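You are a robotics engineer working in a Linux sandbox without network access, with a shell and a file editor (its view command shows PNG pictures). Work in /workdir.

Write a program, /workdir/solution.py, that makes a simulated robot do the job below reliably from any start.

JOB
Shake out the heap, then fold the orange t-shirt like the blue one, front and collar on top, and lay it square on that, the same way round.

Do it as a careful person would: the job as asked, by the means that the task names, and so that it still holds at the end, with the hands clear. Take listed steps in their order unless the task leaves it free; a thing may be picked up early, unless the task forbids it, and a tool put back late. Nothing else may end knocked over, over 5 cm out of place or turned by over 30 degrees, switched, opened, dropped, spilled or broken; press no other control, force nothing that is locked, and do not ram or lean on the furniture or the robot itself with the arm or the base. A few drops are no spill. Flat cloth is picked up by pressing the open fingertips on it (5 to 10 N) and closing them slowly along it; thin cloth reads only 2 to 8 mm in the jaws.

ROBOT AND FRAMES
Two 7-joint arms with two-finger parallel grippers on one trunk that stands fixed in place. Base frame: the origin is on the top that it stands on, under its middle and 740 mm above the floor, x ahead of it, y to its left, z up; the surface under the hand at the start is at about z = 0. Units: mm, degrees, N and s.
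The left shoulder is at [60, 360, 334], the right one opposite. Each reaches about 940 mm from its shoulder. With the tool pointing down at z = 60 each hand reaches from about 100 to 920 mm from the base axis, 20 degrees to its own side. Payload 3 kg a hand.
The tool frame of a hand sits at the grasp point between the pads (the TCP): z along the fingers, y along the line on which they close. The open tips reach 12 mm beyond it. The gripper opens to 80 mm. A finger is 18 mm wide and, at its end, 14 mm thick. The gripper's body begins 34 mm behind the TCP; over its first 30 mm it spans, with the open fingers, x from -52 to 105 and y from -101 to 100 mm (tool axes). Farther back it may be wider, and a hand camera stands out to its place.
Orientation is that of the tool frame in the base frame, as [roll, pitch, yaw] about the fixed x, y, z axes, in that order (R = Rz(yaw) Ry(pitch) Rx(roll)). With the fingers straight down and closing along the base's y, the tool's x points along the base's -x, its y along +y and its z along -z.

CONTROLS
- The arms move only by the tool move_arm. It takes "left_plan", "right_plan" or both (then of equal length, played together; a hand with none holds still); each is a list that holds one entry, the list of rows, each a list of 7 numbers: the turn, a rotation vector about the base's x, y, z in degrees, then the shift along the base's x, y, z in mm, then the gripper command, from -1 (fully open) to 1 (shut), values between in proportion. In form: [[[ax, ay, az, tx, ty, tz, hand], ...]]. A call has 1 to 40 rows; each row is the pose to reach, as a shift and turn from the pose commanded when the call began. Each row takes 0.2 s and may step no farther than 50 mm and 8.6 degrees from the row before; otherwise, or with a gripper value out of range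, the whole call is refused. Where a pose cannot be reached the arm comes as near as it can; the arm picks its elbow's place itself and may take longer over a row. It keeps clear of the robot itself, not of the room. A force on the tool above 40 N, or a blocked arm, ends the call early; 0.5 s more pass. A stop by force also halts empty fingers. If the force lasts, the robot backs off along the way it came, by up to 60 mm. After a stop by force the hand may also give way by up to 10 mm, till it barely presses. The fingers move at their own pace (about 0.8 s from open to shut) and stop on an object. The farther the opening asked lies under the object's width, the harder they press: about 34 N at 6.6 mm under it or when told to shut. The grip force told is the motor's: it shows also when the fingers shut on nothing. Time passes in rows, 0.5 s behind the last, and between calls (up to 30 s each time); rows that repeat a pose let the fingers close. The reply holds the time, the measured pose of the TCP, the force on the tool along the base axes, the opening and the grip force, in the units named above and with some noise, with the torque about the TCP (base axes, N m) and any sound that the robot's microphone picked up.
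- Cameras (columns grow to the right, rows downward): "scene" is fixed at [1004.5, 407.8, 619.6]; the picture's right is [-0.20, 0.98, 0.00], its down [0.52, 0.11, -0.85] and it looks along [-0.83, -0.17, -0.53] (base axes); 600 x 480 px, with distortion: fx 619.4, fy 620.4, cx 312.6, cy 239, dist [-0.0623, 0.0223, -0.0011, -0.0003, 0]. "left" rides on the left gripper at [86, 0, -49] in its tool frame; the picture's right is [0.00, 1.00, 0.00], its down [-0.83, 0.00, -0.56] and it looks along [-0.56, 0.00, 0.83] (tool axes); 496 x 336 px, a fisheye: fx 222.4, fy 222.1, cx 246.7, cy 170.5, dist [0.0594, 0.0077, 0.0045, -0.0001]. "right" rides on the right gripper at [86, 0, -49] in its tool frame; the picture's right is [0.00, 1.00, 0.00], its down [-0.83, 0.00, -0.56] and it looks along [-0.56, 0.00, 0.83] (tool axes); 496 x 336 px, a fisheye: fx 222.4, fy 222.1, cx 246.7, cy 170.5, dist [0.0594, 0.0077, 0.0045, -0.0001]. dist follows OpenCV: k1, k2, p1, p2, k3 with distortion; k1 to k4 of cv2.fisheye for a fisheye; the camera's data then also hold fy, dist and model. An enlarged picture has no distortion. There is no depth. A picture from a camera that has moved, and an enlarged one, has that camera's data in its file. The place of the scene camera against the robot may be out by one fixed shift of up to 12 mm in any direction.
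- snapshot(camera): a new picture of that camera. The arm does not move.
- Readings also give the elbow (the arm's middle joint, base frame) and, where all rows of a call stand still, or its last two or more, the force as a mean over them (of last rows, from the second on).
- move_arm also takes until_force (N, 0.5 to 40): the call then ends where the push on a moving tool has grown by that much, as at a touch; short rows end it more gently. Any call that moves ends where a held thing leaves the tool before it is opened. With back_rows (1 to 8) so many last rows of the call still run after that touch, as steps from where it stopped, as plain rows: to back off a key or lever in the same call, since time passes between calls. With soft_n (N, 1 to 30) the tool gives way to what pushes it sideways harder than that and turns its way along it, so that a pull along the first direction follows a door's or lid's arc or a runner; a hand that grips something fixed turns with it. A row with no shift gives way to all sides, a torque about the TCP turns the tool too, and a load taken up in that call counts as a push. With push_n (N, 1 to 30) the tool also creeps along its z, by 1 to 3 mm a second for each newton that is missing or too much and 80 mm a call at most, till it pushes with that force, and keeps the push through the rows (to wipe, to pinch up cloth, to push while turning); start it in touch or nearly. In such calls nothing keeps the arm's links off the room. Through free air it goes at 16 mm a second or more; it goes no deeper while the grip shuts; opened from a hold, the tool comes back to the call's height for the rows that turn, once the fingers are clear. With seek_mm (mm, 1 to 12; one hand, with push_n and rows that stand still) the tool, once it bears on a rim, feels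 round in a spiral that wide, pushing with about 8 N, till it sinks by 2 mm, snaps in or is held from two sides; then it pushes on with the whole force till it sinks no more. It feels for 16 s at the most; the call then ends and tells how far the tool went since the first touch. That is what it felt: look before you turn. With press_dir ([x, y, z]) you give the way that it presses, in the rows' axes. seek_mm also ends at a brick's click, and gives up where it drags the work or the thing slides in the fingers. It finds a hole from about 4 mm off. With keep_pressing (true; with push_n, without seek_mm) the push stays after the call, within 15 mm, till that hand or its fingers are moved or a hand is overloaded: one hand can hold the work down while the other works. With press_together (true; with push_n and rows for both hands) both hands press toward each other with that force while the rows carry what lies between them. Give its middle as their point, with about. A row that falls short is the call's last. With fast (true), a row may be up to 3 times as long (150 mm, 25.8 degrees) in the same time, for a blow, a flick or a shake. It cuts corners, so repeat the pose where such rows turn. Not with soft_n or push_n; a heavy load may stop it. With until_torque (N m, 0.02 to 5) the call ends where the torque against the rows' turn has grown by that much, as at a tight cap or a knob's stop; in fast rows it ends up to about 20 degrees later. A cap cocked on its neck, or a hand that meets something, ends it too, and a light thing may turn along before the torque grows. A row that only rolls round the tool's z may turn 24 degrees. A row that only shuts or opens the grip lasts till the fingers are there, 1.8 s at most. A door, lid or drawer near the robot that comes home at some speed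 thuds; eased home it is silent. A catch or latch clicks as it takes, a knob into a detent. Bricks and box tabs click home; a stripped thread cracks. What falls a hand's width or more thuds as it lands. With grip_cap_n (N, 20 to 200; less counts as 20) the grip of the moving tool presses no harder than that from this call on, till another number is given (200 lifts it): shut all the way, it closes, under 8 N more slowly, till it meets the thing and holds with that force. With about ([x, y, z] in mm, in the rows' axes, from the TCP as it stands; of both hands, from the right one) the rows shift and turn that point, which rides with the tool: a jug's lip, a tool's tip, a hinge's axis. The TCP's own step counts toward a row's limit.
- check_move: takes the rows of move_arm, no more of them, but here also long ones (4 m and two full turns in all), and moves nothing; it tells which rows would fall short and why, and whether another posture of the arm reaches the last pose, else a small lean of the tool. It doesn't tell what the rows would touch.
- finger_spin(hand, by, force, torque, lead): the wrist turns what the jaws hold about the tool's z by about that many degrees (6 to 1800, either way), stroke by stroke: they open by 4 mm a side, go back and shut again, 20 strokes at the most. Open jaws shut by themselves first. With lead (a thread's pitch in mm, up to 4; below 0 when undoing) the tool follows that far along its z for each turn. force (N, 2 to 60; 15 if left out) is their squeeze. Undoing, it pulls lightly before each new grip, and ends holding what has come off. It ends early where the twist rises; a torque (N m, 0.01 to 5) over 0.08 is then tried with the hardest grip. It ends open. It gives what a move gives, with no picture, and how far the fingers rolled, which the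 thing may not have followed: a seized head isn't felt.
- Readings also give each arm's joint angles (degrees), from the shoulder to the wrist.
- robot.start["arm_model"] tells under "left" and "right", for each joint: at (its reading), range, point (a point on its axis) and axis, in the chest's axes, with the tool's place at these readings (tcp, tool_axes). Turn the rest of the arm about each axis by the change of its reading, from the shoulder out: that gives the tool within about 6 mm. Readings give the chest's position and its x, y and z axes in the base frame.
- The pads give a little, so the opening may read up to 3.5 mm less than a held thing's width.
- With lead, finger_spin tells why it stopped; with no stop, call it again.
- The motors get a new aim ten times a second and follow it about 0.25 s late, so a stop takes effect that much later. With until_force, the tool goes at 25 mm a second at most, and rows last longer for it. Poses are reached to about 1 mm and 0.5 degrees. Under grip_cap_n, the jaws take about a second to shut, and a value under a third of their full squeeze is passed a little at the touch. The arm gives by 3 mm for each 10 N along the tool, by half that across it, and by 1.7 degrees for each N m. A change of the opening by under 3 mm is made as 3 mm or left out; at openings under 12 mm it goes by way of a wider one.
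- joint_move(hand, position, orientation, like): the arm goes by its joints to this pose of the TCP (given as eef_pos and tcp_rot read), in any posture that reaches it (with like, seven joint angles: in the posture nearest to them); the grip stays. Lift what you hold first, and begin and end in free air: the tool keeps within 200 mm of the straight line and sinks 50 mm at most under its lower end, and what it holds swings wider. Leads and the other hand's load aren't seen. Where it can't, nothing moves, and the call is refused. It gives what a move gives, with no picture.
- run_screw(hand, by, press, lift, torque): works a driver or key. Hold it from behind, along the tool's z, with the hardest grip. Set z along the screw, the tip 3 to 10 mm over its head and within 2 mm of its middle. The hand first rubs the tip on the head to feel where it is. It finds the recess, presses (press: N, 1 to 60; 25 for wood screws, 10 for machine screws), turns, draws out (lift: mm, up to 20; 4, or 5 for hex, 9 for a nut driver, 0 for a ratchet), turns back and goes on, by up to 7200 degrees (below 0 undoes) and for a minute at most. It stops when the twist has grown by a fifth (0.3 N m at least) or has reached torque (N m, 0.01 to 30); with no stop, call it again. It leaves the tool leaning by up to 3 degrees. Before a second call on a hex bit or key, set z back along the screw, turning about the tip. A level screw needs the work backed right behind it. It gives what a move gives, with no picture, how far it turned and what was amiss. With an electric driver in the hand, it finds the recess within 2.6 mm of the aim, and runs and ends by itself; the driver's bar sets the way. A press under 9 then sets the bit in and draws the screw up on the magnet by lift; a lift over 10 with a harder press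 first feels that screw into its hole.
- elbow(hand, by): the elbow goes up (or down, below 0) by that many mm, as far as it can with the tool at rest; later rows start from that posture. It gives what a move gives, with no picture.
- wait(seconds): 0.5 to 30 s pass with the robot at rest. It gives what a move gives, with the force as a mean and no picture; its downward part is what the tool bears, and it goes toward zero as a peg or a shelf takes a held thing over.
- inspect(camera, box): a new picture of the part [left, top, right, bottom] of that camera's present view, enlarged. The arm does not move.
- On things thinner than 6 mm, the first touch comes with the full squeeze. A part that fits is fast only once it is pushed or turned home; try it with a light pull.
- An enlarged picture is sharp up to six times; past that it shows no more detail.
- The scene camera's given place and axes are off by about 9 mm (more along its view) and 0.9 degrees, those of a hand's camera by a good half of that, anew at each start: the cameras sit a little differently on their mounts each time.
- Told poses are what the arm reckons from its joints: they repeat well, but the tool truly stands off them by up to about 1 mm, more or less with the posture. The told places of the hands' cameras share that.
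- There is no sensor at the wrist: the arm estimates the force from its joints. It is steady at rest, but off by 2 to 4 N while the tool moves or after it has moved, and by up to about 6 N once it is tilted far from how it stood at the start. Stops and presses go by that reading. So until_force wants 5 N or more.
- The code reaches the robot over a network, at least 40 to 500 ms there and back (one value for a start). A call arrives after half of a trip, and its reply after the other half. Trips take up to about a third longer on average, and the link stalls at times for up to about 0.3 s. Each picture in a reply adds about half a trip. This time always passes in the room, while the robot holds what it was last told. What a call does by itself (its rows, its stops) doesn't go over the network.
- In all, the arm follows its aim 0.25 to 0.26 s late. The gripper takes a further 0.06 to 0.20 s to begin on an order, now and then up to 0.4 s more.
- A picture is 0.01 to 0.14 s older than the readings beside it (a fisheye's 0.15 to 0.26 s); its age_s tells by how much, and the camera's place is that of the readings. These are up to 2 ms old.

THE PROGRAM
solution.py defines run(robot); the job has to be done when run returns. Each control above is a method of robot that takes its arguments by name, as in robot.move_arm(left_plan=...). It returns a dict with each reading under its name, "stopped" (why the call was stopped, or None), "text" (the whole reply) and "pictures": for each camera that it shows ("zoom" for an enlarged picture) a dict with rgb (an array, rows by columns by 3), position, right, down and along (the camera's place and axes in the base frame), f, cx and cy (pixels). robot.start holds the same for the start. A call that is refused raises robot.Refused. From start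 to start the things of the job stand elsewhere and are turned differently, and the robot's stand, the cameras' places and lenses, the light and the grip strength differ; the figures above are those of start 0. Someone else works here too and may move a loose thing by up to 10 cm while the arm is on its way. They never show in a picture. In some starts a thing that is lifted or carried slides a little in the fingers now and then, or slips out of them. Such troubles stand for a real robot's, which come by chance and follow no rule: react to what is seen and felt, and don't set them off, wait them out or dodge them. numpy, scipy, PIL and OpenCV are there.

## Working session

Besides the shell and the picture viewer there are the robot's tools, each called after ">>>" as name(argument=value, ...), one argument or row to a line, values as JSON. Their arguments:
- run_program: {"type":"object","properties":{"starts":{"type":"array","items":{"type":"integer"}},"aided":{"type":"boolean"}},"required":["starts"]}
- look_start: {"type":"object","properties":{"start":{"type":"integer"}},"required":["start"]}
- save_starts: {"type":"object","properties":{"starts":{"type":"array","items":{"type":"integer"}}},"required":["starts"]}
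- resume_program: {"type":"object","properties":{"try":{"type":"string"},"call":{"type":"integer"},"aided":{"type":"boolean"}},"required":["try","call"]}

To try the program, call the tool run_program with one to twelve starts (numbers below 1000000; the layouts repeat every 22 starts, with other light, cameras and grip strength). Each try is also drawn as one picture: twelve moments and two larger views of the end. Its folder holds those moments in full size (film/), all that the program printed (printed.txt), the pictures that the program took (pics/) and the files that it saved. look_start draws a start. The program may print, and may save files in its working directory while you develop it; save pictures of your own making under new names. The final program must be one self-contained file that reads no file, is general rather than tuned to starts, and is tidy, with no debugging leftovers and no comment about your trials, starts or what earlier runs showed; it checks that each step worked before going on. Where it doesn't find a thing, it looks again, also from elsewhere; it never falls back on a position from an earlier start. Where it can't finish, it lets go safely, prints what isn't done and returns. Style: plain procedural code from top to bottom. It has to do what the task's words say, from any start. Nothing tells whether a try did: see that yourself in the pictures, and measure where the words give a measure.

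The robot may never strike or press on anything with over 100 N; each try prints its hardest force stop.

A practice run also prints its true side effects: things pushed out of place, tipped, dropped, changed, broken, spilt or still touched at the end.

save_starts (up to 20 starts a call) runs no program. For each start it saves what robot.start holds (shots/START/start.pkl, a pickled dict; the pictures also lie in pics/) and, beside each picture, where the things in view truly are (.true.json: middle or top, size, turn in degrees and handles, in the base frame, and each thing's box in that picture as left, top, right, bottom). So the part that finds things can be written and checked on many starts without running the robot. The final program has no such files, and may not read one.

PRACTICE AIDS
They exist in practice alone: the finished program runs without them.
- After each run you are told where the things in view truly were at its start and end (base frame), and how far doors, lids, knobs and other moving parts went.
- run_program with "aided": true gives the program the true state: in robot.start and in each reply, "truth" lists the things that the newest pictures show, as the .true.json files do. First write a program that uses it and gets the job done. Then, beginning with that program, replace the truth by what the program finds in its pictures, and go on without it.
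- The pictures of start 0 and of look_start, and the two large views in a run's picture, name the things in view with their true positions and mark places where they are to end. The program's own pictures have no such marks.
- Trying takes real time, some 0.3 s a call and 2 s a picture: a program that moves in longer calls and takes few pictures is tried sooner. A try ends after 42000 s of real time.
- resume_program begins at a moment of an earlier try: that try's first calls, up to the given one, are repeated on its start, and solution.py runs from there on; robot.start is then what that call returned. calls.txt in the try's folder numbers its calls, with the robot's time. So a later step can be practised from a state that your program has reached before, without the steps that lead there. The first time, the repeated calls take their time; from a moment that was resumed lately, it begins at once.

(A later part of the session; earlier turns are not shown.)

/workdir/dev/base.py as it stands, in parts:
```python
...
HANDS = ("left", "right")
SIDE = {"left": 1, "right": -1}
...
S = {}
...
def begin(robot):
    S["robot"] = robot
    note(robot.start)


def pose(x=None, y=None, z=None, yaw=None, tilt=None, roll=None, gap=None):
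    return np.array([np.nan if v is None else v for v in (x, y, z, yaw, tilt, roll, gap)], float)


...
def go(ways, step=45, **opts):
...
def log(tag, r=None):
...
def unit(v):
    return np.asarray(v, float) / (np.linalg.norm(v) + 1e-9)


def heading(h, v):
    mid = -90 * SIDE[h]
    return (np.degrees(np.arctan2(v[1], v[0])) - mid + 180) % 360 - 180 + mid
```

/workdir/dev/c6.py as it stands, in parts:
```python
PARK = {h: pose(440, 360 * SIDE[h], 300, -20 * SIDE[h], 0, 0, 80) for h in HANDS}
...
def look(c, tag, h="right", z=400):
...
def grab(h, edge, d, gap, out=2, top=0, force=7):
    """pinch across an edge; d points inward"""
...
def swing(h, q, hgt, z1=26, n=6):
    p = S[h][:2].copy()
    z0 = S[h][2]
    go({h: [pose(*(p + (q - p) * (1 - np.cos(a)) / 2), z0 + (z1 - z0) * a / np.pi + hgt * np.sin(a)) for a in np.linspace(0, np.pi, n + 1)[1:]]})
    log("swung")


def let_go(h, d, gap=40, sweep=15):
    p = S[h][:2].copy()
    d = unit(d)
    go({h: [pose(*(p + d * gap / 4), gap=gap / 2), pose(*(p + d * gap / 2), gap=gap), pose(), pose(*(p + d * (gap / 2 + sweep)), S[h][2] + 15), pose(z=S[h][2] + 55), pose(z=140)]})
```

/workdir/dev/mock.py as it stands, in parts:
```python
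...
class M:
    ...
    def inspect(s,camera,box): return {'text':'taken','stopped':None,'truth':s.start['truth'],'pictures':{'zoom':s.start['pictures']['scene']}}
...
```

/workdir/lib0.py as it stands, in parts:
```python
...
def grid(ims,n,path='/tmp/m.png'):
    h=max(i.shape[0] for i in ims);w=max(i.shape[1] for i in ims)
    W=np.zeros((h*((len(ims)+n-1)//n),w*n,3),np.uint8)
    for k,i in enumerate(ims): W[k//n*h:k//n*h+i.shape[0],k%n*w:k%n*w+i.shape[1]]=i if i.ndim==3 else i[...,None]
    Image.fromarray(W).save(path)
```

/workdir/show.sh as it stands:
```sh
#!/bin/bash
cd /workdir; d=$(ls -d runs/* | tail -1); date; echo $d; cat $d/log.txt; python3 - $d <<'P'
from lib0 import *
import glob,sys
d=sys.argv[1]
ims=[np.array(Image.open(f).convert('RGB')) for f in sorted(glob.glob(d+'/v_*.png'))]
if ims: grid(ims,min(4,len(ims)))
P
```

View /tmp/m.png

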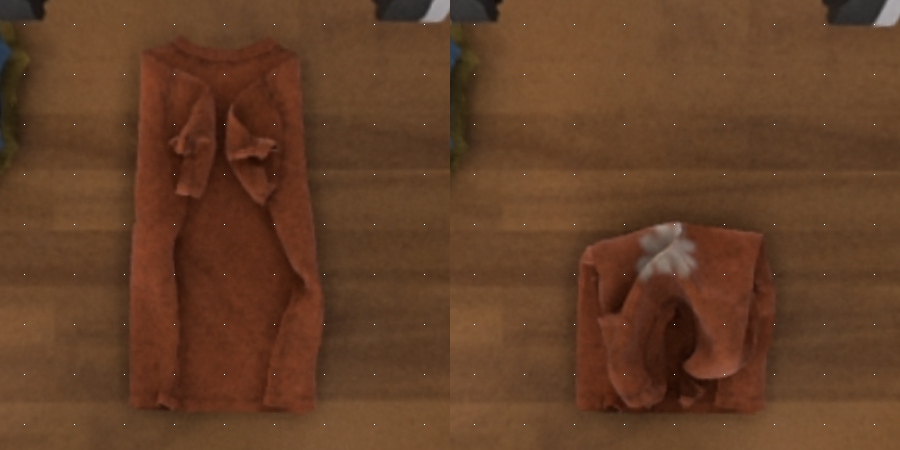

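```bash
cd /workdir
sed -n 64,76p runs/011_start186/calls.txt; cat >> dev/c6.py <<'E'


def grab2(E, d, gap, out=2, top=0, tilt=10, force=7):
    d = unit(d)
    C = {h: np.array(E[h], float) + d * (gap / 2 - out) for h in HANDS}
    e = unit(C["right"] - C["left"])
    Y = {h: heading(h, e * SIDE[h]) for h in HANDS}
    go({h: [pose(*(C[h] - e * SIDE[h] * 90), 200, Y[h], tilt, 0, gap)] for h in HANDS}, 100)
    go({h: [pose(*C[h], 70 + top), pose(z=35 + top), pose(z=24 + top)] for h in HANDS})
    go({h: [pose()] * 4 + [pose(*(C[h] + d * (gap - g) / 2), gap=g) for g in (gap * .7, max(gap * .4, 12), 0)] + [pose()] for h in HANDS}, push_n=force, press_dir=[0, 0, -1])
    log("pinched")


def swing2(v, hgt, z1=26, n=8, spread=0):
    v = np.array(v, float)
    e = unit(S["left"][:2] - S["right"][:2])
    go({h: [pose(*(S[h][:2] + v * (1 - np.cos(a)) / 2 + e * SIDE[h] * spread / 2), S[h][2] + (z1 - S[h][2]) * a / np.pi + hgt * np.sin(a)) for a in np.linspace(0, np.pi, n + 1)[1:]] for h in HANDS})
    log("swung")


def let_go2(d, gap=40, sweep=15):
    d = unit(d)
    e = unit(S["left"][:2] - S["right"][:2])
    go({h: [pose(*(p + d * gap / 4), gap=gap / 2), pose(*(p + d * gap / 2), gap=gap), pose(), pose(*(p + d * (gap / 2 + sweep)), S[h][2] + 15), pose(z=S[h][2] + 55), pose(*(p + d * (gap / 2 + sweep) + e * SIDE[h] * 30), 140)] for h in HANDS for p in [S[h][:2].copy()]})
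E
cat > dev/e9.py <<'E'
def run(robot):
    begin(robot)
    go({"left": [PARK["left"]]}, 100)
    grab2({"left": (628, 66), "right": (628, -64)}, (-1, 0), 40)
    swing2((-300, 0), 140, 42)
    let_go2((-1, 0))
    look([460, 0], "half", "left")
    robot.inspect(camera="scene", box=[0, 300, 240, 480])
E
cat dev/base.py dev/c6.py dev/e9.py > solution.py && python3 dev/mock.py 10 | grep -v '^[[ ]'
```

```text
64 129.7 s move_arm
65 131.0 s move_arm
66 132.5 s move_arm
67 133.6 s move_arm
68 135.9 s move_arm
69 137.8 s move_arm
70 139.9 s move_arm
71 141.7 s move_arm
72 143.3 s move_arm
73 143.4 s snapshot
74 145.6 s move_arm
75 146.8 s move_arm
76 149.0 s move_arm
!! call 6 gap 25 pole 99  REACH right row 6 [255. -94. 140.] e=0 0 q=[ 54. -15.   3. 173.  25.  15. -57.]
!! call 7 gap 180 pole 140  REACH right row 0 [ 301. -160.  180.] e=0 0 q=[ 25. -29.  19. 174.  26.  30. -53.]
```

>>> resume_program(
  try="011_start186",
  call=72,
  aided=true,
)

```text
start 186: the program ran to its end; ended at 165 s after 10 calls; force stops 0; side effects: none; picture: runs/012_start186/film.png
truly, at the start (base frame, mm): orange t-shirt middle [363.0, 434.0, 33.0], its own corners (two of the hem, then the upper outer ends) [[416.0, 344.0, 3.0], [404.0, 433.0, 1.0], [422.0, 515.0, 4.0], [277.0, 381.0, 1.0]], the middle of its top edge [305.0, 517.0, 11.0], 23% lying open; folded blue t-shirt middle [584.0, 299.0, 30.0], turned 175.0 degrees; folded yellow t-shirt middle [589.0, 294.0, 10.0], turned 172.0 degrees
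truly, at the end (base frame, mm): orange t-shirt middle [335.0, -2.0, 15.0], its own corners (two of the hem, then the upper outer ends) [[272.0, -52.0, 9.0], [277.0, 48.0, 10.0], [282.0, 12.0, 9.0], [308.0, -19.0, 13.0]], the middle of its top edge [297.0, -2.0, 37.0], 28% lying open; folded blue t-shirt middle [585.0, 299.0, 30.0], turned 175.0 degrees; folded yellow t-shirt middle [589.0, 294.0, 10.0], turned 172.0 degrees
```

```bash
/workdir/show.sh; cd /workdir; python3 - <<'E'
from lib0 import *
import glob
d=sorted(glob.glob('runs/*'))[-1]
grid([cv2.resize(np.array(Image.open(f).convert('RGB')),None,fx=1,fy=1) for f in sorted(glob.glob(d+'/v_*.png'))+sorted(glob.glob(d+'/pics/*zoom.png'))[-1:]+sorted(glob.glob(d+'/film/*.png'))[-4:]],3)
E
```

```text
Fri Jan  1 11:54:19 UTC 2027
runs/012_start186
[pinched] t=152.9 real=78 l:[591, 65, 18, -90, 10] op 4.2 F [0.0, -0.6, 3.9] r:[590, -64, 18, 90, 10] op 2.3 F [0.3, -0.1, 5.1]
     own [[271, -54, 15], [279, 55, 24], [533, 35, 26], [532, -45, 24]] neck [609, -4, 8] open 0.53 top 38.0
[swung] t=156.8 real=110 l:[290, 65, 39, -90, 10] op 4.2 F [0.1, -0.6, 1.7] r:[290, -64, 41, 90, 10] op 2.3 F [0.1, -0.1, 2.6]
     own [[272, -53, 10], [278, 48, 7], [281, 12, 8], [308, -19, 11]] neck [308, -4, 31] open 0.27 top 46.0
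[half] t=164.3 real=134 l:[496, -1, 319, 0, -25] op 80.0 F [0.6, -0.2, 1.7] r:[439, -361, 300, 20, 0] op 79.6 F [-1.1, 0.3, 2.1]
     own [[272, -52, 9], [277, 48, 10], [282, 12, 9], [308, -19, 13]] neck [297, -2, 37] open 0.28 top 53.0
```

View /tmp/m.png

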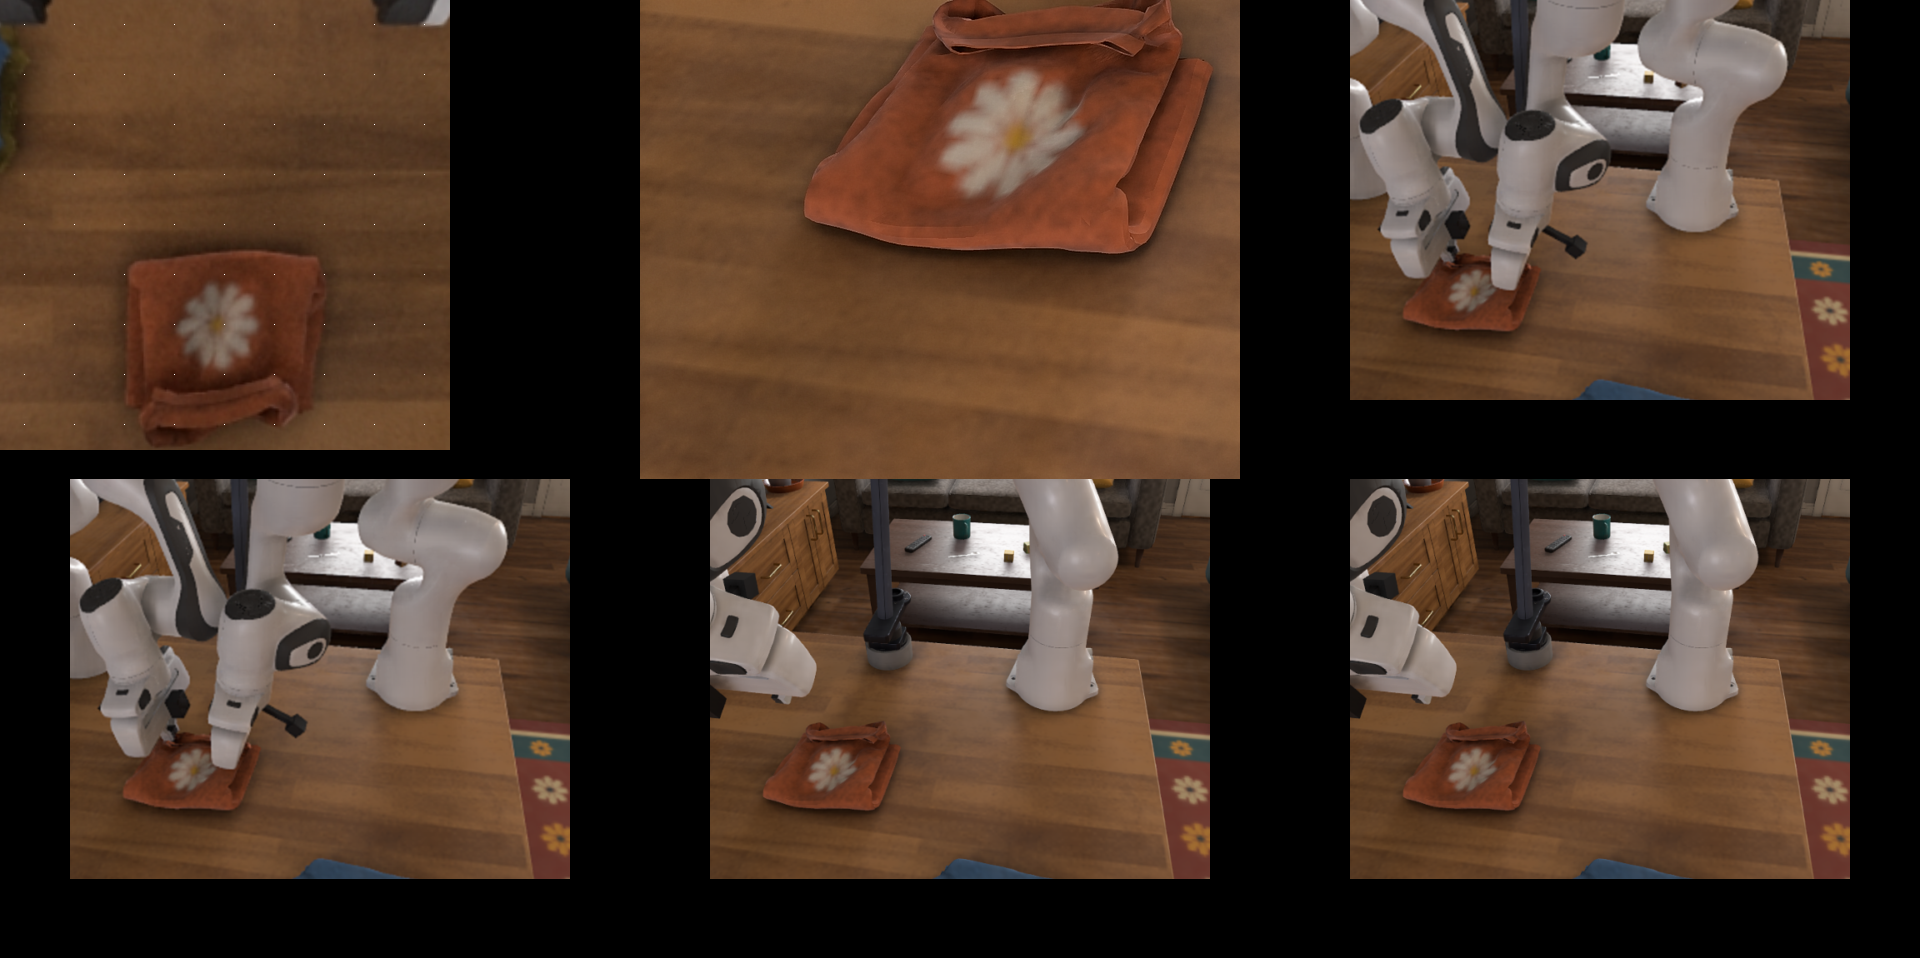

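```bash
cd /workdir
cat > dev/e10.py <<'E'
def run(robot):
    begin(robot)
    grab("left", (272, 0), (1, 0), 30)
    swing("left", np.array([590, 0]), 120, 42, 8)
    let_go("left", (1, 0), 30, 40)
    look([460, 0], "half", "left")
    robot.inspect(camera="scene", box=[0, 300, 240, 480])
E
cat dev/base.py dev/c6.py dev/e10.py > solution.py && python3 dev/mock.py 10 | grep -v '^[[ ]'
cat > show2.sh <<'E'
#!/bin/bash
cd /workdir; d=$(ls -d runs/* | tail -1); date; echo $d; cat $d/log.txt; python3 - $d $1 <<'P'
from lib0 import *
import glob,sys
d=sys.argv[1]; n=int(sys.argv[2]) if len(sys.argv)>2 else 1
ims=[np.array(Image.open(f).convert('RGB')) for f in sorted(glob.glob(d+'/v_*.png'))]+[cv2.resize(np.array(Image.open(f).convert('RGB')),(562,450)) for f in sorted(glob.glob(d+'/pics/*zoom.png'))[-n:] if n]
if ims: grid(ims,min(3,len(ims)))
P
E
chmod +x show2.sh
```

```text
!! call 2 gap 230 pole 124  REACH left row 2 [314. 258. 241.] e=0 0 q=[ 21. -46.   1. 173.   1.  53. -23.]
```

>>> resume_program(
  try="011_start186",
  call=72,
  aided=true,
)

```text
start 186: the program ran to its end; ended at 157 s after 8 calls; force stops 0; side effects: none; picture: runs/013_start186/film.png
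truly, at the start (base frame, mm): orange t-shirt middle [363.0, 434.0, 33.0], its own corners (two of the hem, then the upper outer ends) [[416.0, 344.0, 3.0], [404.0, 433.0, 1.0], [422.0, 515.0, 4.0], [277.0, 381.0, 1.0]], the middle of its top edge [305.0, 517.0, 11.0], 23% lying open; folded blue t-shirt middle [584.0, 299.0, 30.0], turned 175.0 degrees; folded yellow t-shirt middle [589.0, 294.0, 10.0], turned 172.0 degrees
truly, at the end (base frame, mm): orange t-shirt middle [504.0, -1.0, 13.0], its own corners (two of the hem, then the upper outer ends) [[467.0, 14.0, 14.0], [479.0, -13.0, 10.0], [539.0, 34.0, 17.0], [539.0, -43.0, 21.0]], the middle of its top edge [633.0, -3.0, 2.0], 37% lying open; folded blue t-shirt middle [585.0, 299.0, 30.0], turned 175.0 degrees; folded yellow t-shirt middle [589.0, 294.0, 10.0], turned 172.0 degrees
```

```bash
/workdir/show2.sh
```

```text
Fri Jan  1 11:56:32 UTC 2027
runs/013_start186
[pinched] t=148.7 real=15 l:[300, -1, 15, -90, 0] op 2.3 F [-3.6, 1.6, 9.4] r:[439, -360, 300, 20, 0] op 80.0 F [0.8, 0.8, 2.4]
     own [[273, -49, 18], [282, 45, 25], [535, 36, 26], [536, -44, 25]] neck [633, -3, 2] open 0.54 top 38.0
[swung] t=152.3 real=34 l:[590, 1, 40, -90, 0] op 2.3 F [-0.4, 1.8, -0.2] r:[439, -360, 300, 20, 0] op 80.0 F [1.4, -0.1, 2.0]
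     own [[468, 14, 15], [481, -12, 11], [541, 34, 17], [541, -41, 20]] neck [633, -3, 2] open 0.37 top 68.0
[half] t=156.2 real=47 l:[497, 0, 320, 0, -25] op 80.0 F [-0.2, -0.4, -0.1] r:[439, -359, 300, 20, 0] op 80.0 F [0.0, -0.1, 1.9]
     own [[467, 14, 14], [479, -13, 10], [539, 34, 17], [539, -43, 21]] neck [633, -3, 2] open 0.37 top 66.0
```

View /tmp/m.png

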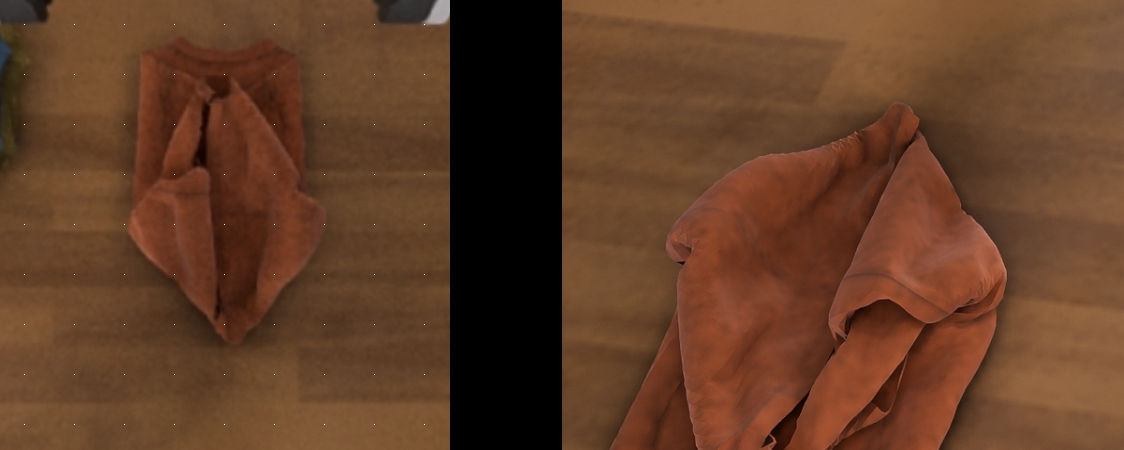

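```bash
cd /workdir
cat > dev/e11.py <<'E'
def both(*pts):
    y = {h: S[h][1] for h in HANDS}
    return {h: [pose(x, y[h], z) for x, z in pts] for h in HANDS}


def run(robot):
    begin(robot)
    go({"left": [PARK["left"]]}, 100)
    grab2({"left": (627, 68), "right": (627, -66)}, (-1, 0), 28)
    go(both((585, 100), (520, 220), (420, 330), (380, 440)))
    log("hang", robot.inspect(camera="scene", box=[0, 100, 400, 420]))
    go(both((300, 410), (300, 370), (400, 300), (470, 215), (500, 170)))
    log("mid", robot.inspect(camera="scene", box=[0, 160, 400, 480]))
    go(both((470, 185), (400, 165), (340, 110), (305, 40)))
    log("end")
    go({h: [pose(S[h][0] - 6, gap=12), pose(S[h][0] - 12, gap=24), pose(), pose(S[h][0] - 35), pose(S[h][0] - 60), pose(z=80), pose(S[h][0], z=140, tilt=0)] for h in HANDS})
    look([460, 0], "half", "left")
    robot.inspect(camera="scene", box=[0, 300, 240, 480])
E
cat dev/base.py dev/c6.py dev/e11.py > solution.py && python3 dev/mock.py 10 | grep -v '^[[ ]'
```

```text
!! call 8 gap 4 pole 87 
```

```bash
cd /workdir && sed -i 's/pose(S\[h\]\[0\], z=140, tilt=0)/pose(S[h][0] + 30, z=140)/' dev/e11.py && cat dev/base.py dev/c6.py dev/e11.py > solution.py && python3 dev/mock.py 10 | grep -v '^[[ ]'
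```

```text
!! call 8 gap 4 pole 87 
```

>>> resume_program(
  try="011_start186",
  call=72,
  aided=true,
)

```text
start 186: the program ran to its end; ended at 172 s after 14 calls; force stops 0; side effects: none; picture: runs/014_start186/film.png
truly, at the start (base frame, mm): orange t-shirt middle [363.0, 434.0, 33.0], its own corners (two of the hem, then the upper outer ends) [[416.0, 344.0, 3.0], [404.0, 433.0, 1.0], [422.0, 515.0, 4.0], [277.0, 381.0, 1.0]], the middle of its top edge [305.0, 517.0, 11.0], 23% lying open; folded blue t-shirt middle [584.0, 299.0, 30.0], turned 175.0 degrees; folded yellow t-shirt middle [589.0, 294.0, 10.0], turned 172.0 degrees
truly, at the end (base frame, mm): orange t-shirt middle [361.0, -1.0, 14.0], its own corners (two of the hem, then the upper outer ends) [[267.0, -26.0, 10.0], [278.0, 39.0, 19.0], [349.0, 58.0, 17.0], [341.0, -49.0, 9.0]], the middle of its top edge [270.0, -6.0, 7.0], 26% lying open; folded blue t-shirt middle [585.0, 299.0, 30.0], turned 175.0 degrees; folded yellow t-shirt middle [589.0, 294.0, 10.0], turned 172.0 degrees
```

```bash
/workdir/show2.sh 3
```

```text
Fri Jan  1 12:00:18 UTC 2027
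runs/014_start186
[pinched] t=152.2 real=22 l:[603, 68, 18, -90, 10] op 3.2 F [1.7, -0.1, 7.3] r:[602, -66, 18, 90, 10] op 2.1 F [1.2, 0.7, 4.9]
     own [[271, -53, 15], [279, 54, 24], [536, 37, 26], [537, -46, 24]] neck [628, -4, 4] open 0.55 top 38.0
[hang] t=156.2 real=50 l:[379, 68, 437, -90, 10] op 3.2 F [-0.2, 1.6, -0.9] r:[380, -66, 438, 90, 10] op 2.1 F [1.2, 0.7, 2.6]
     own [[374, -13, 74], [366, 5, 81], [339, 68, 332], [341, -55, 327]] neck [403, -5, 424] open 0.09 top 435.0
[mid] t=160.2 real=75 l:[499, 68, 170, -90, 10] op 3.2 F [0.5, 1.1, 0.3] r:[499, -66, 170, 90, 10] op 2.1 F [0.1, 1.2, 0.0]
     own [[269, -28, 13], [278, 38, 22], [455, 63, 66], [462, -77, 60]] neck [522, -5, 155] open 0.36 top 167.0
[end] t=162.5 real=91 l:[306, 68, 40, -90, 10] op 3.2 F [-1.0, 0.2, 1.0] r:[305, -66, 39, 90, 10] op 2.1 F [0.2, 0.3, 2.9]
     own [[269, -28, 12], [280, 39, 22], [349, 59, 15], [345, -48, 8]] neck [324, -5, 32] open 0.27 top 44.0
[half] t=171.3 real=115 l:[498, 1, 320, 0, -25] op 79.6 F [-0.1, -0.9, -0.4] r:[441, -359, 300, 20, 0] op 80.0 F [-0.1, -0.9, 1.1]
     own [[267, -26, 10], [278, 39, 19], [349, 58, 17], [341, -49, 9]] neck [270, -6, 7] open 0.26 top 43.0
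```

View /tmp/m.png

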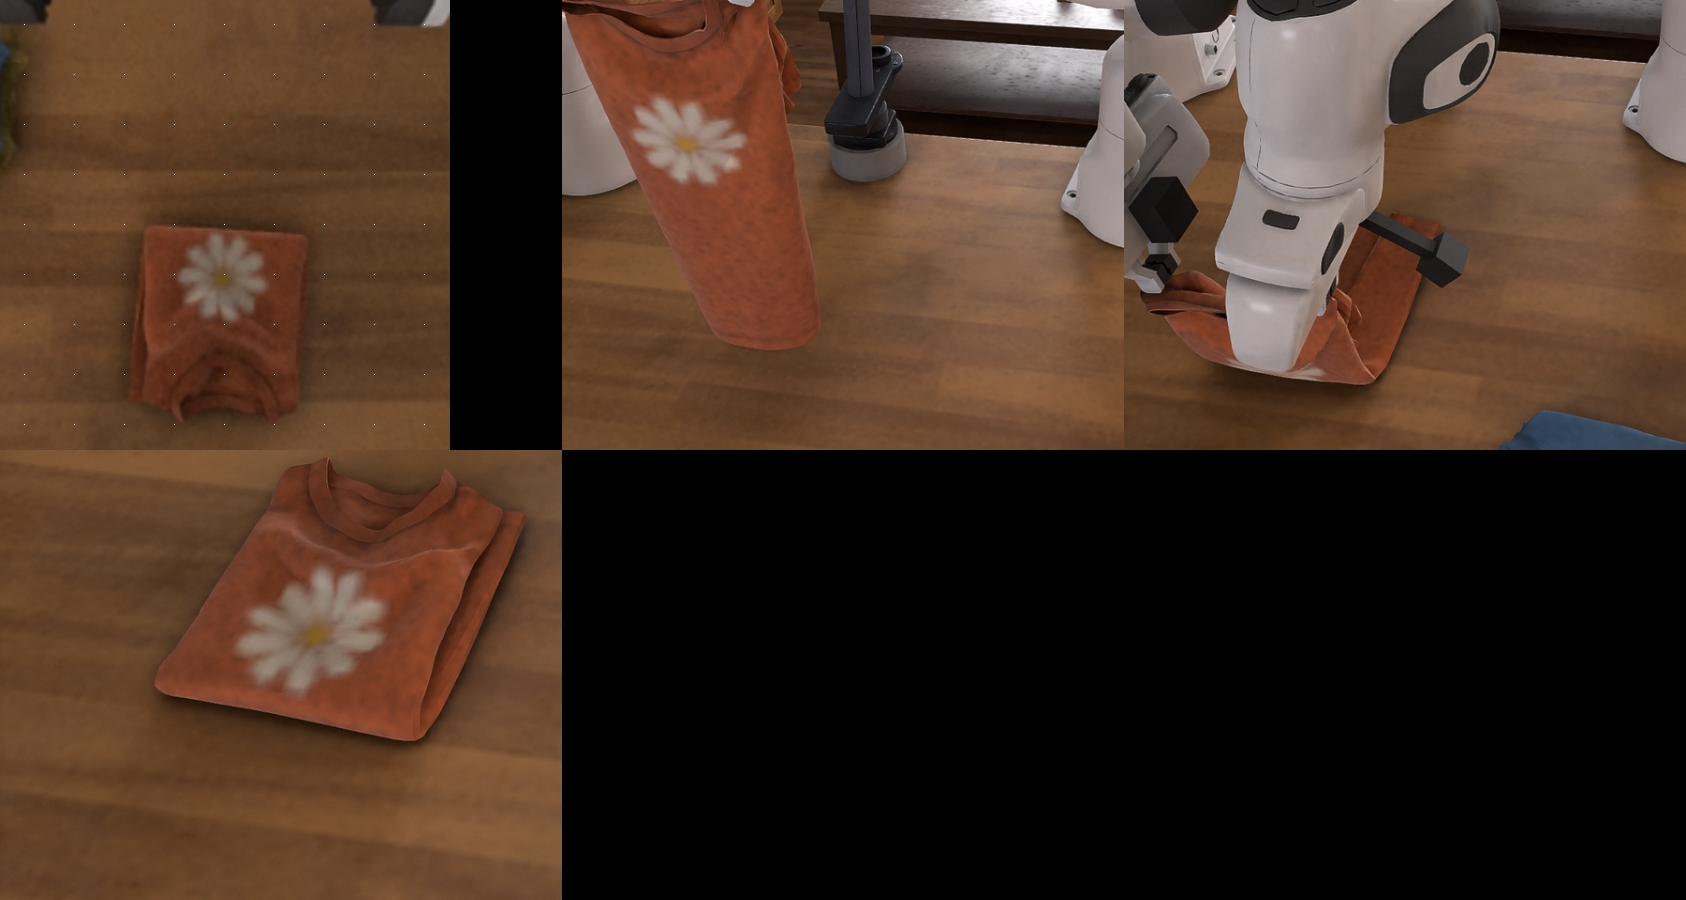

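```bash
cd /workdir
cat > dev/e12.py <<'E'
def both(*pts):
    y = {h: S[h][1] for h in HANDS}
    return {h: [pose(x, y[h], z) for x, z in pts] for h in HANDS}


def iron(h, d, n=55):
    p, d = S[h][:2].copy(), unit(d)
    return [pose(*(p + 6 * d), gap=12), pose(*(p + 12 * d), gap=24), pose(), pose(*(p + 35 * d)), pose(*(p + n * d)), pose(z=80), pose(z=140)]


def run(robot):
    begin(robot)
    grab("left", (545, 177), (0, -1), 28)
    swing("left", np.array([540, 42]), 60, 28)
    go({"left": iron("left", (0, -1))})
    grab("right", (545, -173), (0, 1), 28)
    swing("right", np.array([540, -42]), 60, 32)
    go({"right": iron("right", (0, 1))})
    look([460, 0], "sl", "left")
    go({"left": [PARK["left"]]}, 100)
    grab2({"left": (625, 72), "right": (625, -70)}, (-1, 0), 28)
    go(both((585, 100), (520, 220), (420, 330), (380, 440)))
    log("hang", robot.inspect(camera="scene", box=[0, 100, 400, 420]))
    go(both((300, 410), (300, 370), (400, 300), (470, 215), (500, 170)))
    log("mid", robot.inspect(camera="scene", box=[0, 160, 400, 480]))
    go(both((470, 185), (400, 165), (340, 110), (305, 40)))
    log("end")
    go({h: iron(h, (-1, 0), 60) + [pose(330)] for h in HANDS})
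    look([460, 0], "half", "left")
    robot.inspect(camera="scene", box=[0, 300, 240, 480])
E
cat dev/base.py dev/c6.py dev/e12.py > solution.py && python3 dev/mock.py 10 | grep -v '^[[ ]'
```

```text
!! call 22 gap 8 pole 88 
```

>>> resume_program(
  try="008_start186",
  call=43,
  aided=true,
)

```text
start 186: the program ran to its end; ended at 150 s after 29 calls; force stops 0; side effects: none; picture: runs/015_start186/film.png
truly, at the start (base frame, mm): orange t-shirt middle [363.0, 434.0, 33.0], its own corners (two of the hem, then the upper outer ends) [[416.0, 344.0, 3.0], [404.0, 433.0, 1.0], [422.0, 515.0, 4.0], [277.0, 381.0, 1.0]], the middle of its top edge [305.0, 517.0, 11.0], 23% lying open; folded blue t-shirt middle [584.0, 299.0, 30.0], turned 175.0 degrees; folded yellow t-shirt middle [589.0, 294.0, 10.0], turned 172.0 degrees
truly, at the end (base frame, mm): orange t-shirt middle [466.0, -2.0, 10.0], its own corners (two of the hem, then the upper outer ends) [[281.0, -139.0, 3.0], [305.0, 148.0, 10.0], [533.0, 45.0, 16.0], [527.0, -34.0, 26.0]], the middle of its top edge [634.0, -26.0, 19.0], 57% lying open; folded blue t-shirt middle [585.0, 299.0, 30.0], turned 175.0 degrees; folded yellow t-shirt middle [589.0, 294.0, 10.0], turned 172.0 degrees
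```

```bash
/workdir/show2.sh 3
```

```text
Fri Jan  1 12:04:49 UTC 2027
runs/015_start186
[pinched] t=101.5 real=24 l:[546, 150, 17, 0, 0] op 3.6 F [0.5, 2.7, 6.2] r:[440, -360, 299, 20, 0] op 80.0 F [-0.3, -1.2, 2.7]
     own [[273, -141, 2], [282, 146, 7], [542, 153, 1], [533, -138, 1]] neck [635, 1, 2] open 0.88 top 35.0
[swung] t=103.5 real=38 l:[539, 42, 26, 0, 0] op 3.6 F [0.1, -0.5, 1.4] r:[440, -360, 299, 20, 0] op 80.0 F [-0.9, -0.4, 2.2]
     own [[271, -139, 2], [291, 151, 9], [536, 45, 10], [533, -138, 1]] neck [635, 1, 2] open 0.74 top 35.0
[pinched] t=113.3 real=72 l:[439, 360, 299, -20, 0] op 79.7 F [1.0, 0.5, 0.8] r:[545, -147, 19, 0, 0] op 5.5 F [1.3, -1.3, 6.5]
     own [[267, -138, 2], [312, 148, 9], [537, 7, 23], [531, -138, 0]] neck [635, -36, 18] open 0.68 top 40.0
[swung] t=115.2 real=84 l:[439, 360, 299, -20, 0] op 79.7 F [1.1, 0.8, 0.8] r:[540, -42, 30, 0, 0] op 5.3 F [0.3, -1.1, 3.4]
     own [[278, -140, 3], [311, 148, 9], [537, 8, 23], [523, -49, 12]] neck [633, -38, 19] open 0.55 top 40.0
[sl] t=122.2 real=103 l:[497, 0, 319, 0, -25] op 79.7 F [-1.2, -0.6, 0.6] r:[440, -361, 300, 20, 0] op 79.7 F [0.4, 0.5, 2.1]
     own [[281, -139, 3], [305, 148, 10], [533, 45, 16], [527, -33, 26]] neck [634, -26, 19] open 0.57 top 41.0
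[pinched] t=131.8 real=121 l:[601, 73, 14, -90, 10] op 0.0 F [3.4, -0.7, 2.8] r:[599, -70, 17, 90, 10] op 0.0 F [0.3, -0.1, 5.4]
     own [[281, -139, 3], [305, 148, 10], [533, 45, 16], [526, -34, 25]] neck [631, -29, 19] open 0.57 top 41.0
[hang] t=135.1 real=130 l:[378, 73, 437, -90, 10] op 0.0 F [0.2, 0.2, 0.8] r:[379, -70, 438, 90, 10] op 0.0 F [1.5, -0.6, 1.2]
     own [[281, -139, 3], [305, 148, 10], [533, 45, 16], [527, -34, 26]] neck [634, -26, 19] open 0.57 top 41.0
[mid] t=139.1 real=133 l:[499, 73, 170, -90, 10] op 0.0 F [-1.7, -0.4, 0.1] r:[500, -70, 170, 90, 10] op 0.0 F [-0.5, 0.2, 1.8]
     own [[281, -139, 3], [305, 148, 10], [533, 45, 16], [527, -34, 26]] neck [634, -26, 19] open 0.57 top 41.0
[end] t=141.4 real=134 l:[306, 73, 40, -90, 10] op 0.0 F [-1.0, 0.5, 0.1] r:[305, -70, 40, 90, 10] op 0.0 F [1.4, 0.4, 2.8]
     own [[281, -139, 3], [305, 148, 10], [533, 45, 16], [527, -34, 26]] neck [634, -26, 19] open 0.57 top 41.0
[half] t=149.8 real=140 l:[498, 1, 320, 0, -25] op 80.0 F [-0.3, -1.0, -0.9] r:[440, -360, 300, 20, 0] op 79.6 F [-0.5, 1.1, 2.0]
     own [[281, -139, 3], [305, 148, 10], [533, 45, 16], [527, -34, 26]] neck [634, -26, 19] open 0.57 top 41.0
```

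View /tmp/m.png

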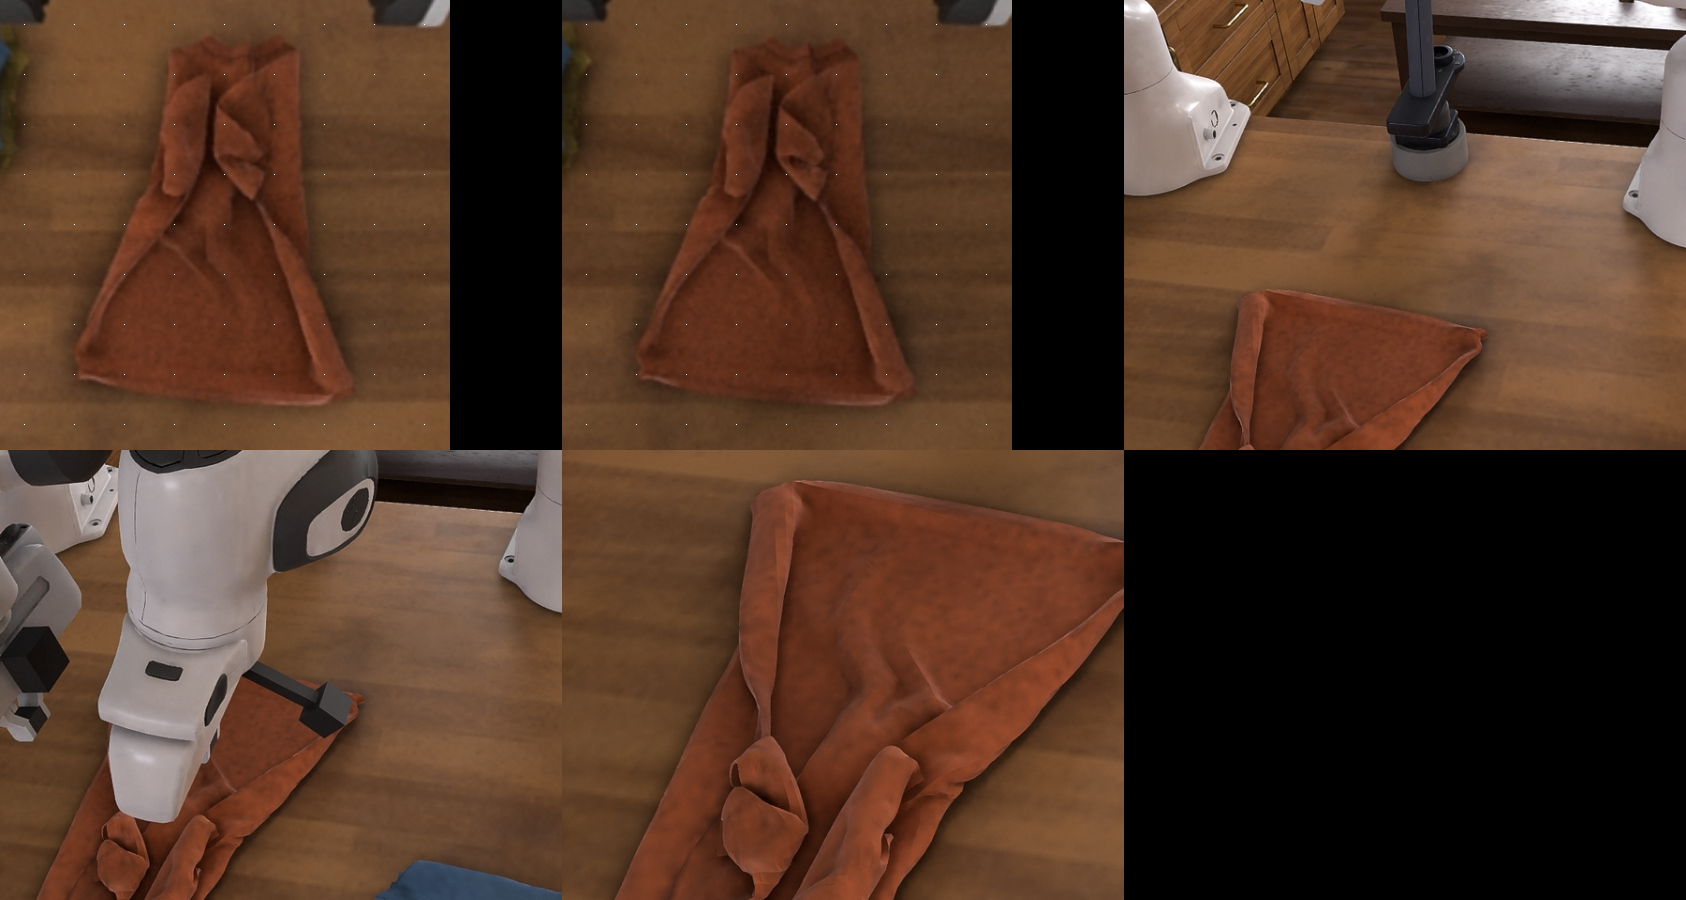

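```bash
cd /workdir && sed -i 's/go({"left": iron("left", (0, -1))})/let_go("left", (0, -1), 30, 8)/; s/go({"right": iron("right", (0, 1))})/let_go("right", (0, 1), 30, 8)/; s/(625, 72), "right": (625, -70)/(626, 68), "right": (626, -66)/; s/\[540, 42\]/[540, 46]/; s/\[540, -42\]/[540, -44]/' dev/e12.py && cat dev/base.py dev/c6.py dev/e12.py > solution.py && python3 dev/mock.py 10 | grep -v '^[[ ]'
```

```text
!! call 22 gap 5 pole 87 
```

>>> resume_program(
  try="008_start186",
  call=43,
  aided=true,
)

```text
start 186: the program ran to its end; ended at 151 s after 29 calls; force stops 0; side effects: none; picture: runs/016_start186/film.png
truly, at the start (base frame, mm): orange t-shirt middle [363.0, 434.0, 33.0], its own corners (two of the hem, then the upper outer ends) [[416.0, 344.0, 3.0], [404.0, 433.0, 1.0], [422.0, 515.0, 4.0], [277.0, 381.0, 1.0]], the middle of its top edge [305.0, 517.0, 11.0], 23% lying open; folded blue t-shirt middle [584.0, 299.0, 30.0], turned 175.0 degrees; folded yellow t-shirt middle [589.0, 294.0, 10.0], turned 172.0 degrees
truly, at the end (base frame, mm): orange t-shirt middle [361.0, 5.0, 14.0], its own corners (two of the hem, then the upper outer ends) [[276.0, -4.0, 16.0], [274.0, 42.0, 20.0], [341.0, 30.0, 18.0], [337.0, -60.0, 8.0]], the middle of its top edge [269.0, -1.0, 20.0], 25% lying open; folded blue t-shirt middle [585.0, 299.0, 30.0], turned 175.0 degrees; folded yellow t-shirt middle [589.0, 294.0, 10.0], turned 172.0 degrees
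```

```bash
/workdir/show2.sh 3
```

```text
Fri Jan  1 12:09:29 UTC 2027
runs/016_start186
[pinched] t=101.5 real=25 l:[546, 150, 17, 0, 0] op 3.6 F [0.5, 2.7, 6.2] r:[440, -360, 299, 20, 0] op 80.0 F [-0.3, -1.2, 2.7]
     own [[273, -141, 2], [282, 146, 7], [542, 153, 1], [533, -138, 1]] neck [635, 1, 2] open 0.88 top 35.0
[swung] t=103.4 real=38 l:[540, 46, 26, 0, 0] op 3.6 F [0.0, -0.2, 2.3] r:[440, -360, 300, 20, 0] op 80.0 F [-1.2, -0.5, 2.1]
     own [[271, -139, 2], [290, 151, 10], [537, 48, 10], [533, -138, 1]] neck [635, 1, 2] open 0.74 top 35.0
[pinched] t=112.6 real=70 l:[440, 360, 300, -20, 0] op 79.8 F [-1.1, 0.3, 0.4] r:[546, -147, 19, 0, 0] op 5.2 F [0.4, -1.6, 5.1]
     own [[271, -139, 2], [289, 151, 9], [533, 41, 18], [533, -131, 0]] neck [636, 0, 2] open 0.74 top 35.0
[swung] t=115.3 real=89 l:[440, 360, 300, -20, 0] op 79.8 F [-0.9, 0.4, 0.4] r:[540, -45, 31, 0, 0] op 4.9 F [-0.8, -1.4, 3.3]
     own [[286, -140, 6], [289, 151, 9], [533, 41, 18], [529, -64, 13]] neck [635, 0, 2] open 0.61 top 37.0
[sl] t=120.5 real=105 l:[497, 0, 318, 0, -25] op 79.8 F [-0.9, -1.7, 1.1] r:[440, -361, 300, 20, 0] op 80.0 F [0.1, 0.6, 1.2]
     own [[284, -141, 4], [289, 151, 9], [533, 41, 18], [529, -58, 22]] neck [635, 0, 2] open 0.61 top 35.0
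[pinched] t=131.0 real=131 l:[602, 67, 18, -90, 10] op 2.2 F [-0.1, 0.5, 5.9] r:[601, -66, 17, 90, 10] op 2.3 F [1.7, -0.8, 6.6]
     own [[284, -141, 3], [288, 151, 8], [534, 45, 18], [529, -58, 23]] neck [628, -3, 3] open 0.61 top 35.0
[hang] t=135.1 real=160 l:[379, 67, 436, -90, 10] op 2.1 F [-1.0, -0.6, -0.1] r:[380, -66, 437, 90, 10] op 2.3 F [1.6, -0.6, 1.1]
     own [[364, 9, 77], [348, 34, 76], [334, 51, 341], [358, -85, 324]] neck [402, -3, 423] open 0.1 top 435.0
[mid] t=139.1 real=190 l:[499, 68, 170, -90, 10] op 2.1 F [-1.9, 0.1, -0.1] r:[500, -66, 171, 90, 10] op 2.3 F [1.1, -0.9, 0.5]
     own [[275, -4, 16], [274, 48, 26], [459, 56, 73], [461, -79, 59]] neck [521, -3, 157] open 0.34 top 169.0
[end] t=141.4 real=207 l:[305, 68, 41, -90, 10] op 2.1 F [-0.5, 0.5, 0.7] r:[304, -66, 40, 90, 10] op 2.3 F [1.1, 0.4, 2.7]
     own [[276, -4, 18], [277, 44, 25], [340, 30, 16], [336, -60, 7]] neck [327, -3, 33] open 0.24 top 39.0
[half] t=150.8 real=231 l:[498, 1, 320, 0, -25] op 80.0 F [-0.8, -0.6, -0.7] r:[441, -359, 299, 20, 0] op 79.8 F [0.5, 0.9, 1.7]
     own [[276, -4, 16], [274, 42, 20], [341, 30, 18], [337, -60, 8]] neck [269, -1, 20] open 0.25 top 47.0
```

View /tmp/m.png

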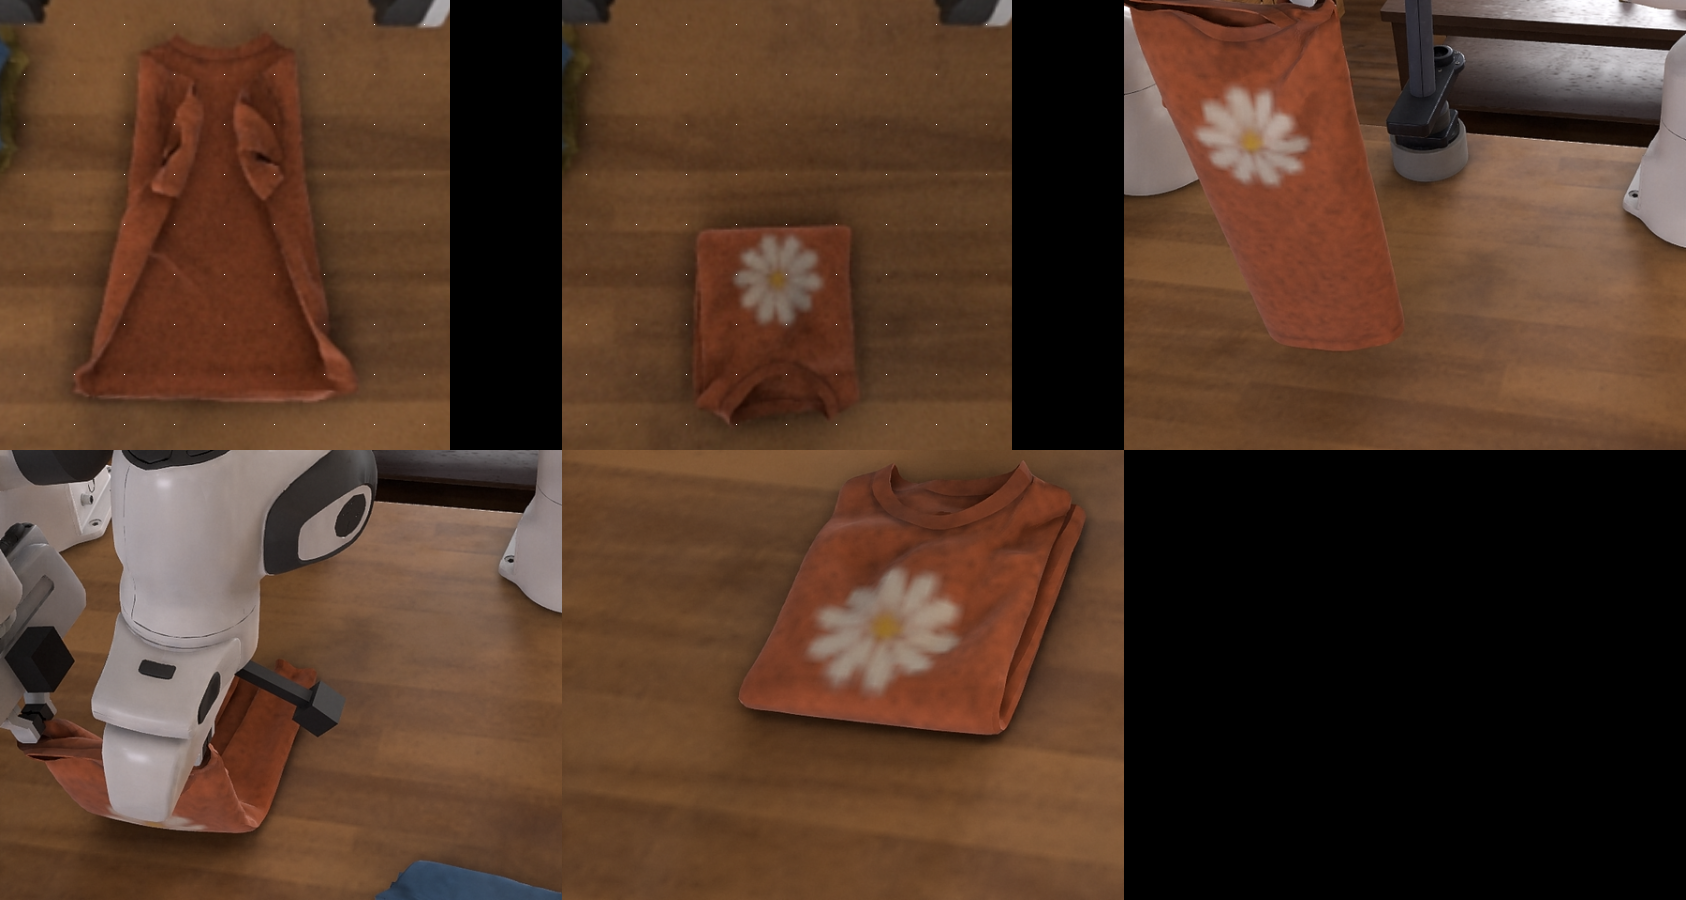

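```bash
cd /workdir; tail -4 runs/016_start186/calls.txt; cat > dev/e13.py <<'E'
def run(robot):
    begin(robot)
    X = 2
    c, f = np.array([584.0, 299]), unit([0.087, 0.996])
    h = "left"
    if X == 2:
        grab(h, (458, 10), (-1, 0), 44, force=9)
        y0 = S[h][3]
        go({h: [pose(400, 10, 90), pose(340, 10, 200), pose(z=250), pose(*(c - f * 95), 250, y0 + 85)]})
        log("hang", robot.inspect(camera="scene", box=[0, 160, 400, 480]))
        go({h: [pose(*(c - f * 85), 205), pose(*(c - f * 10), 140), pose(*(c + f * 55), 68)]})
        log("laid")
        p = S[h][:2].copy()
        go({h: [pose(*(p + f * 10), gap=20), pose(*(p + f * 22), gap=44), pose(), pose(z=100), pose(z=180)]})
    look([560, 290], "done", "left")
    robot.inspect(camera="left", box=[148, 40, 348, 200])
E
cat dev/base.py dev/c6.py dev/e13.py > solution.py && python3 dev/mock.py 10 | grep -v '^[[ ]'
```

```text
69 148.2 s move_arm
70 150.8 s move_arm
71 151.0 s snapshot
72 151.3 s inspect
```

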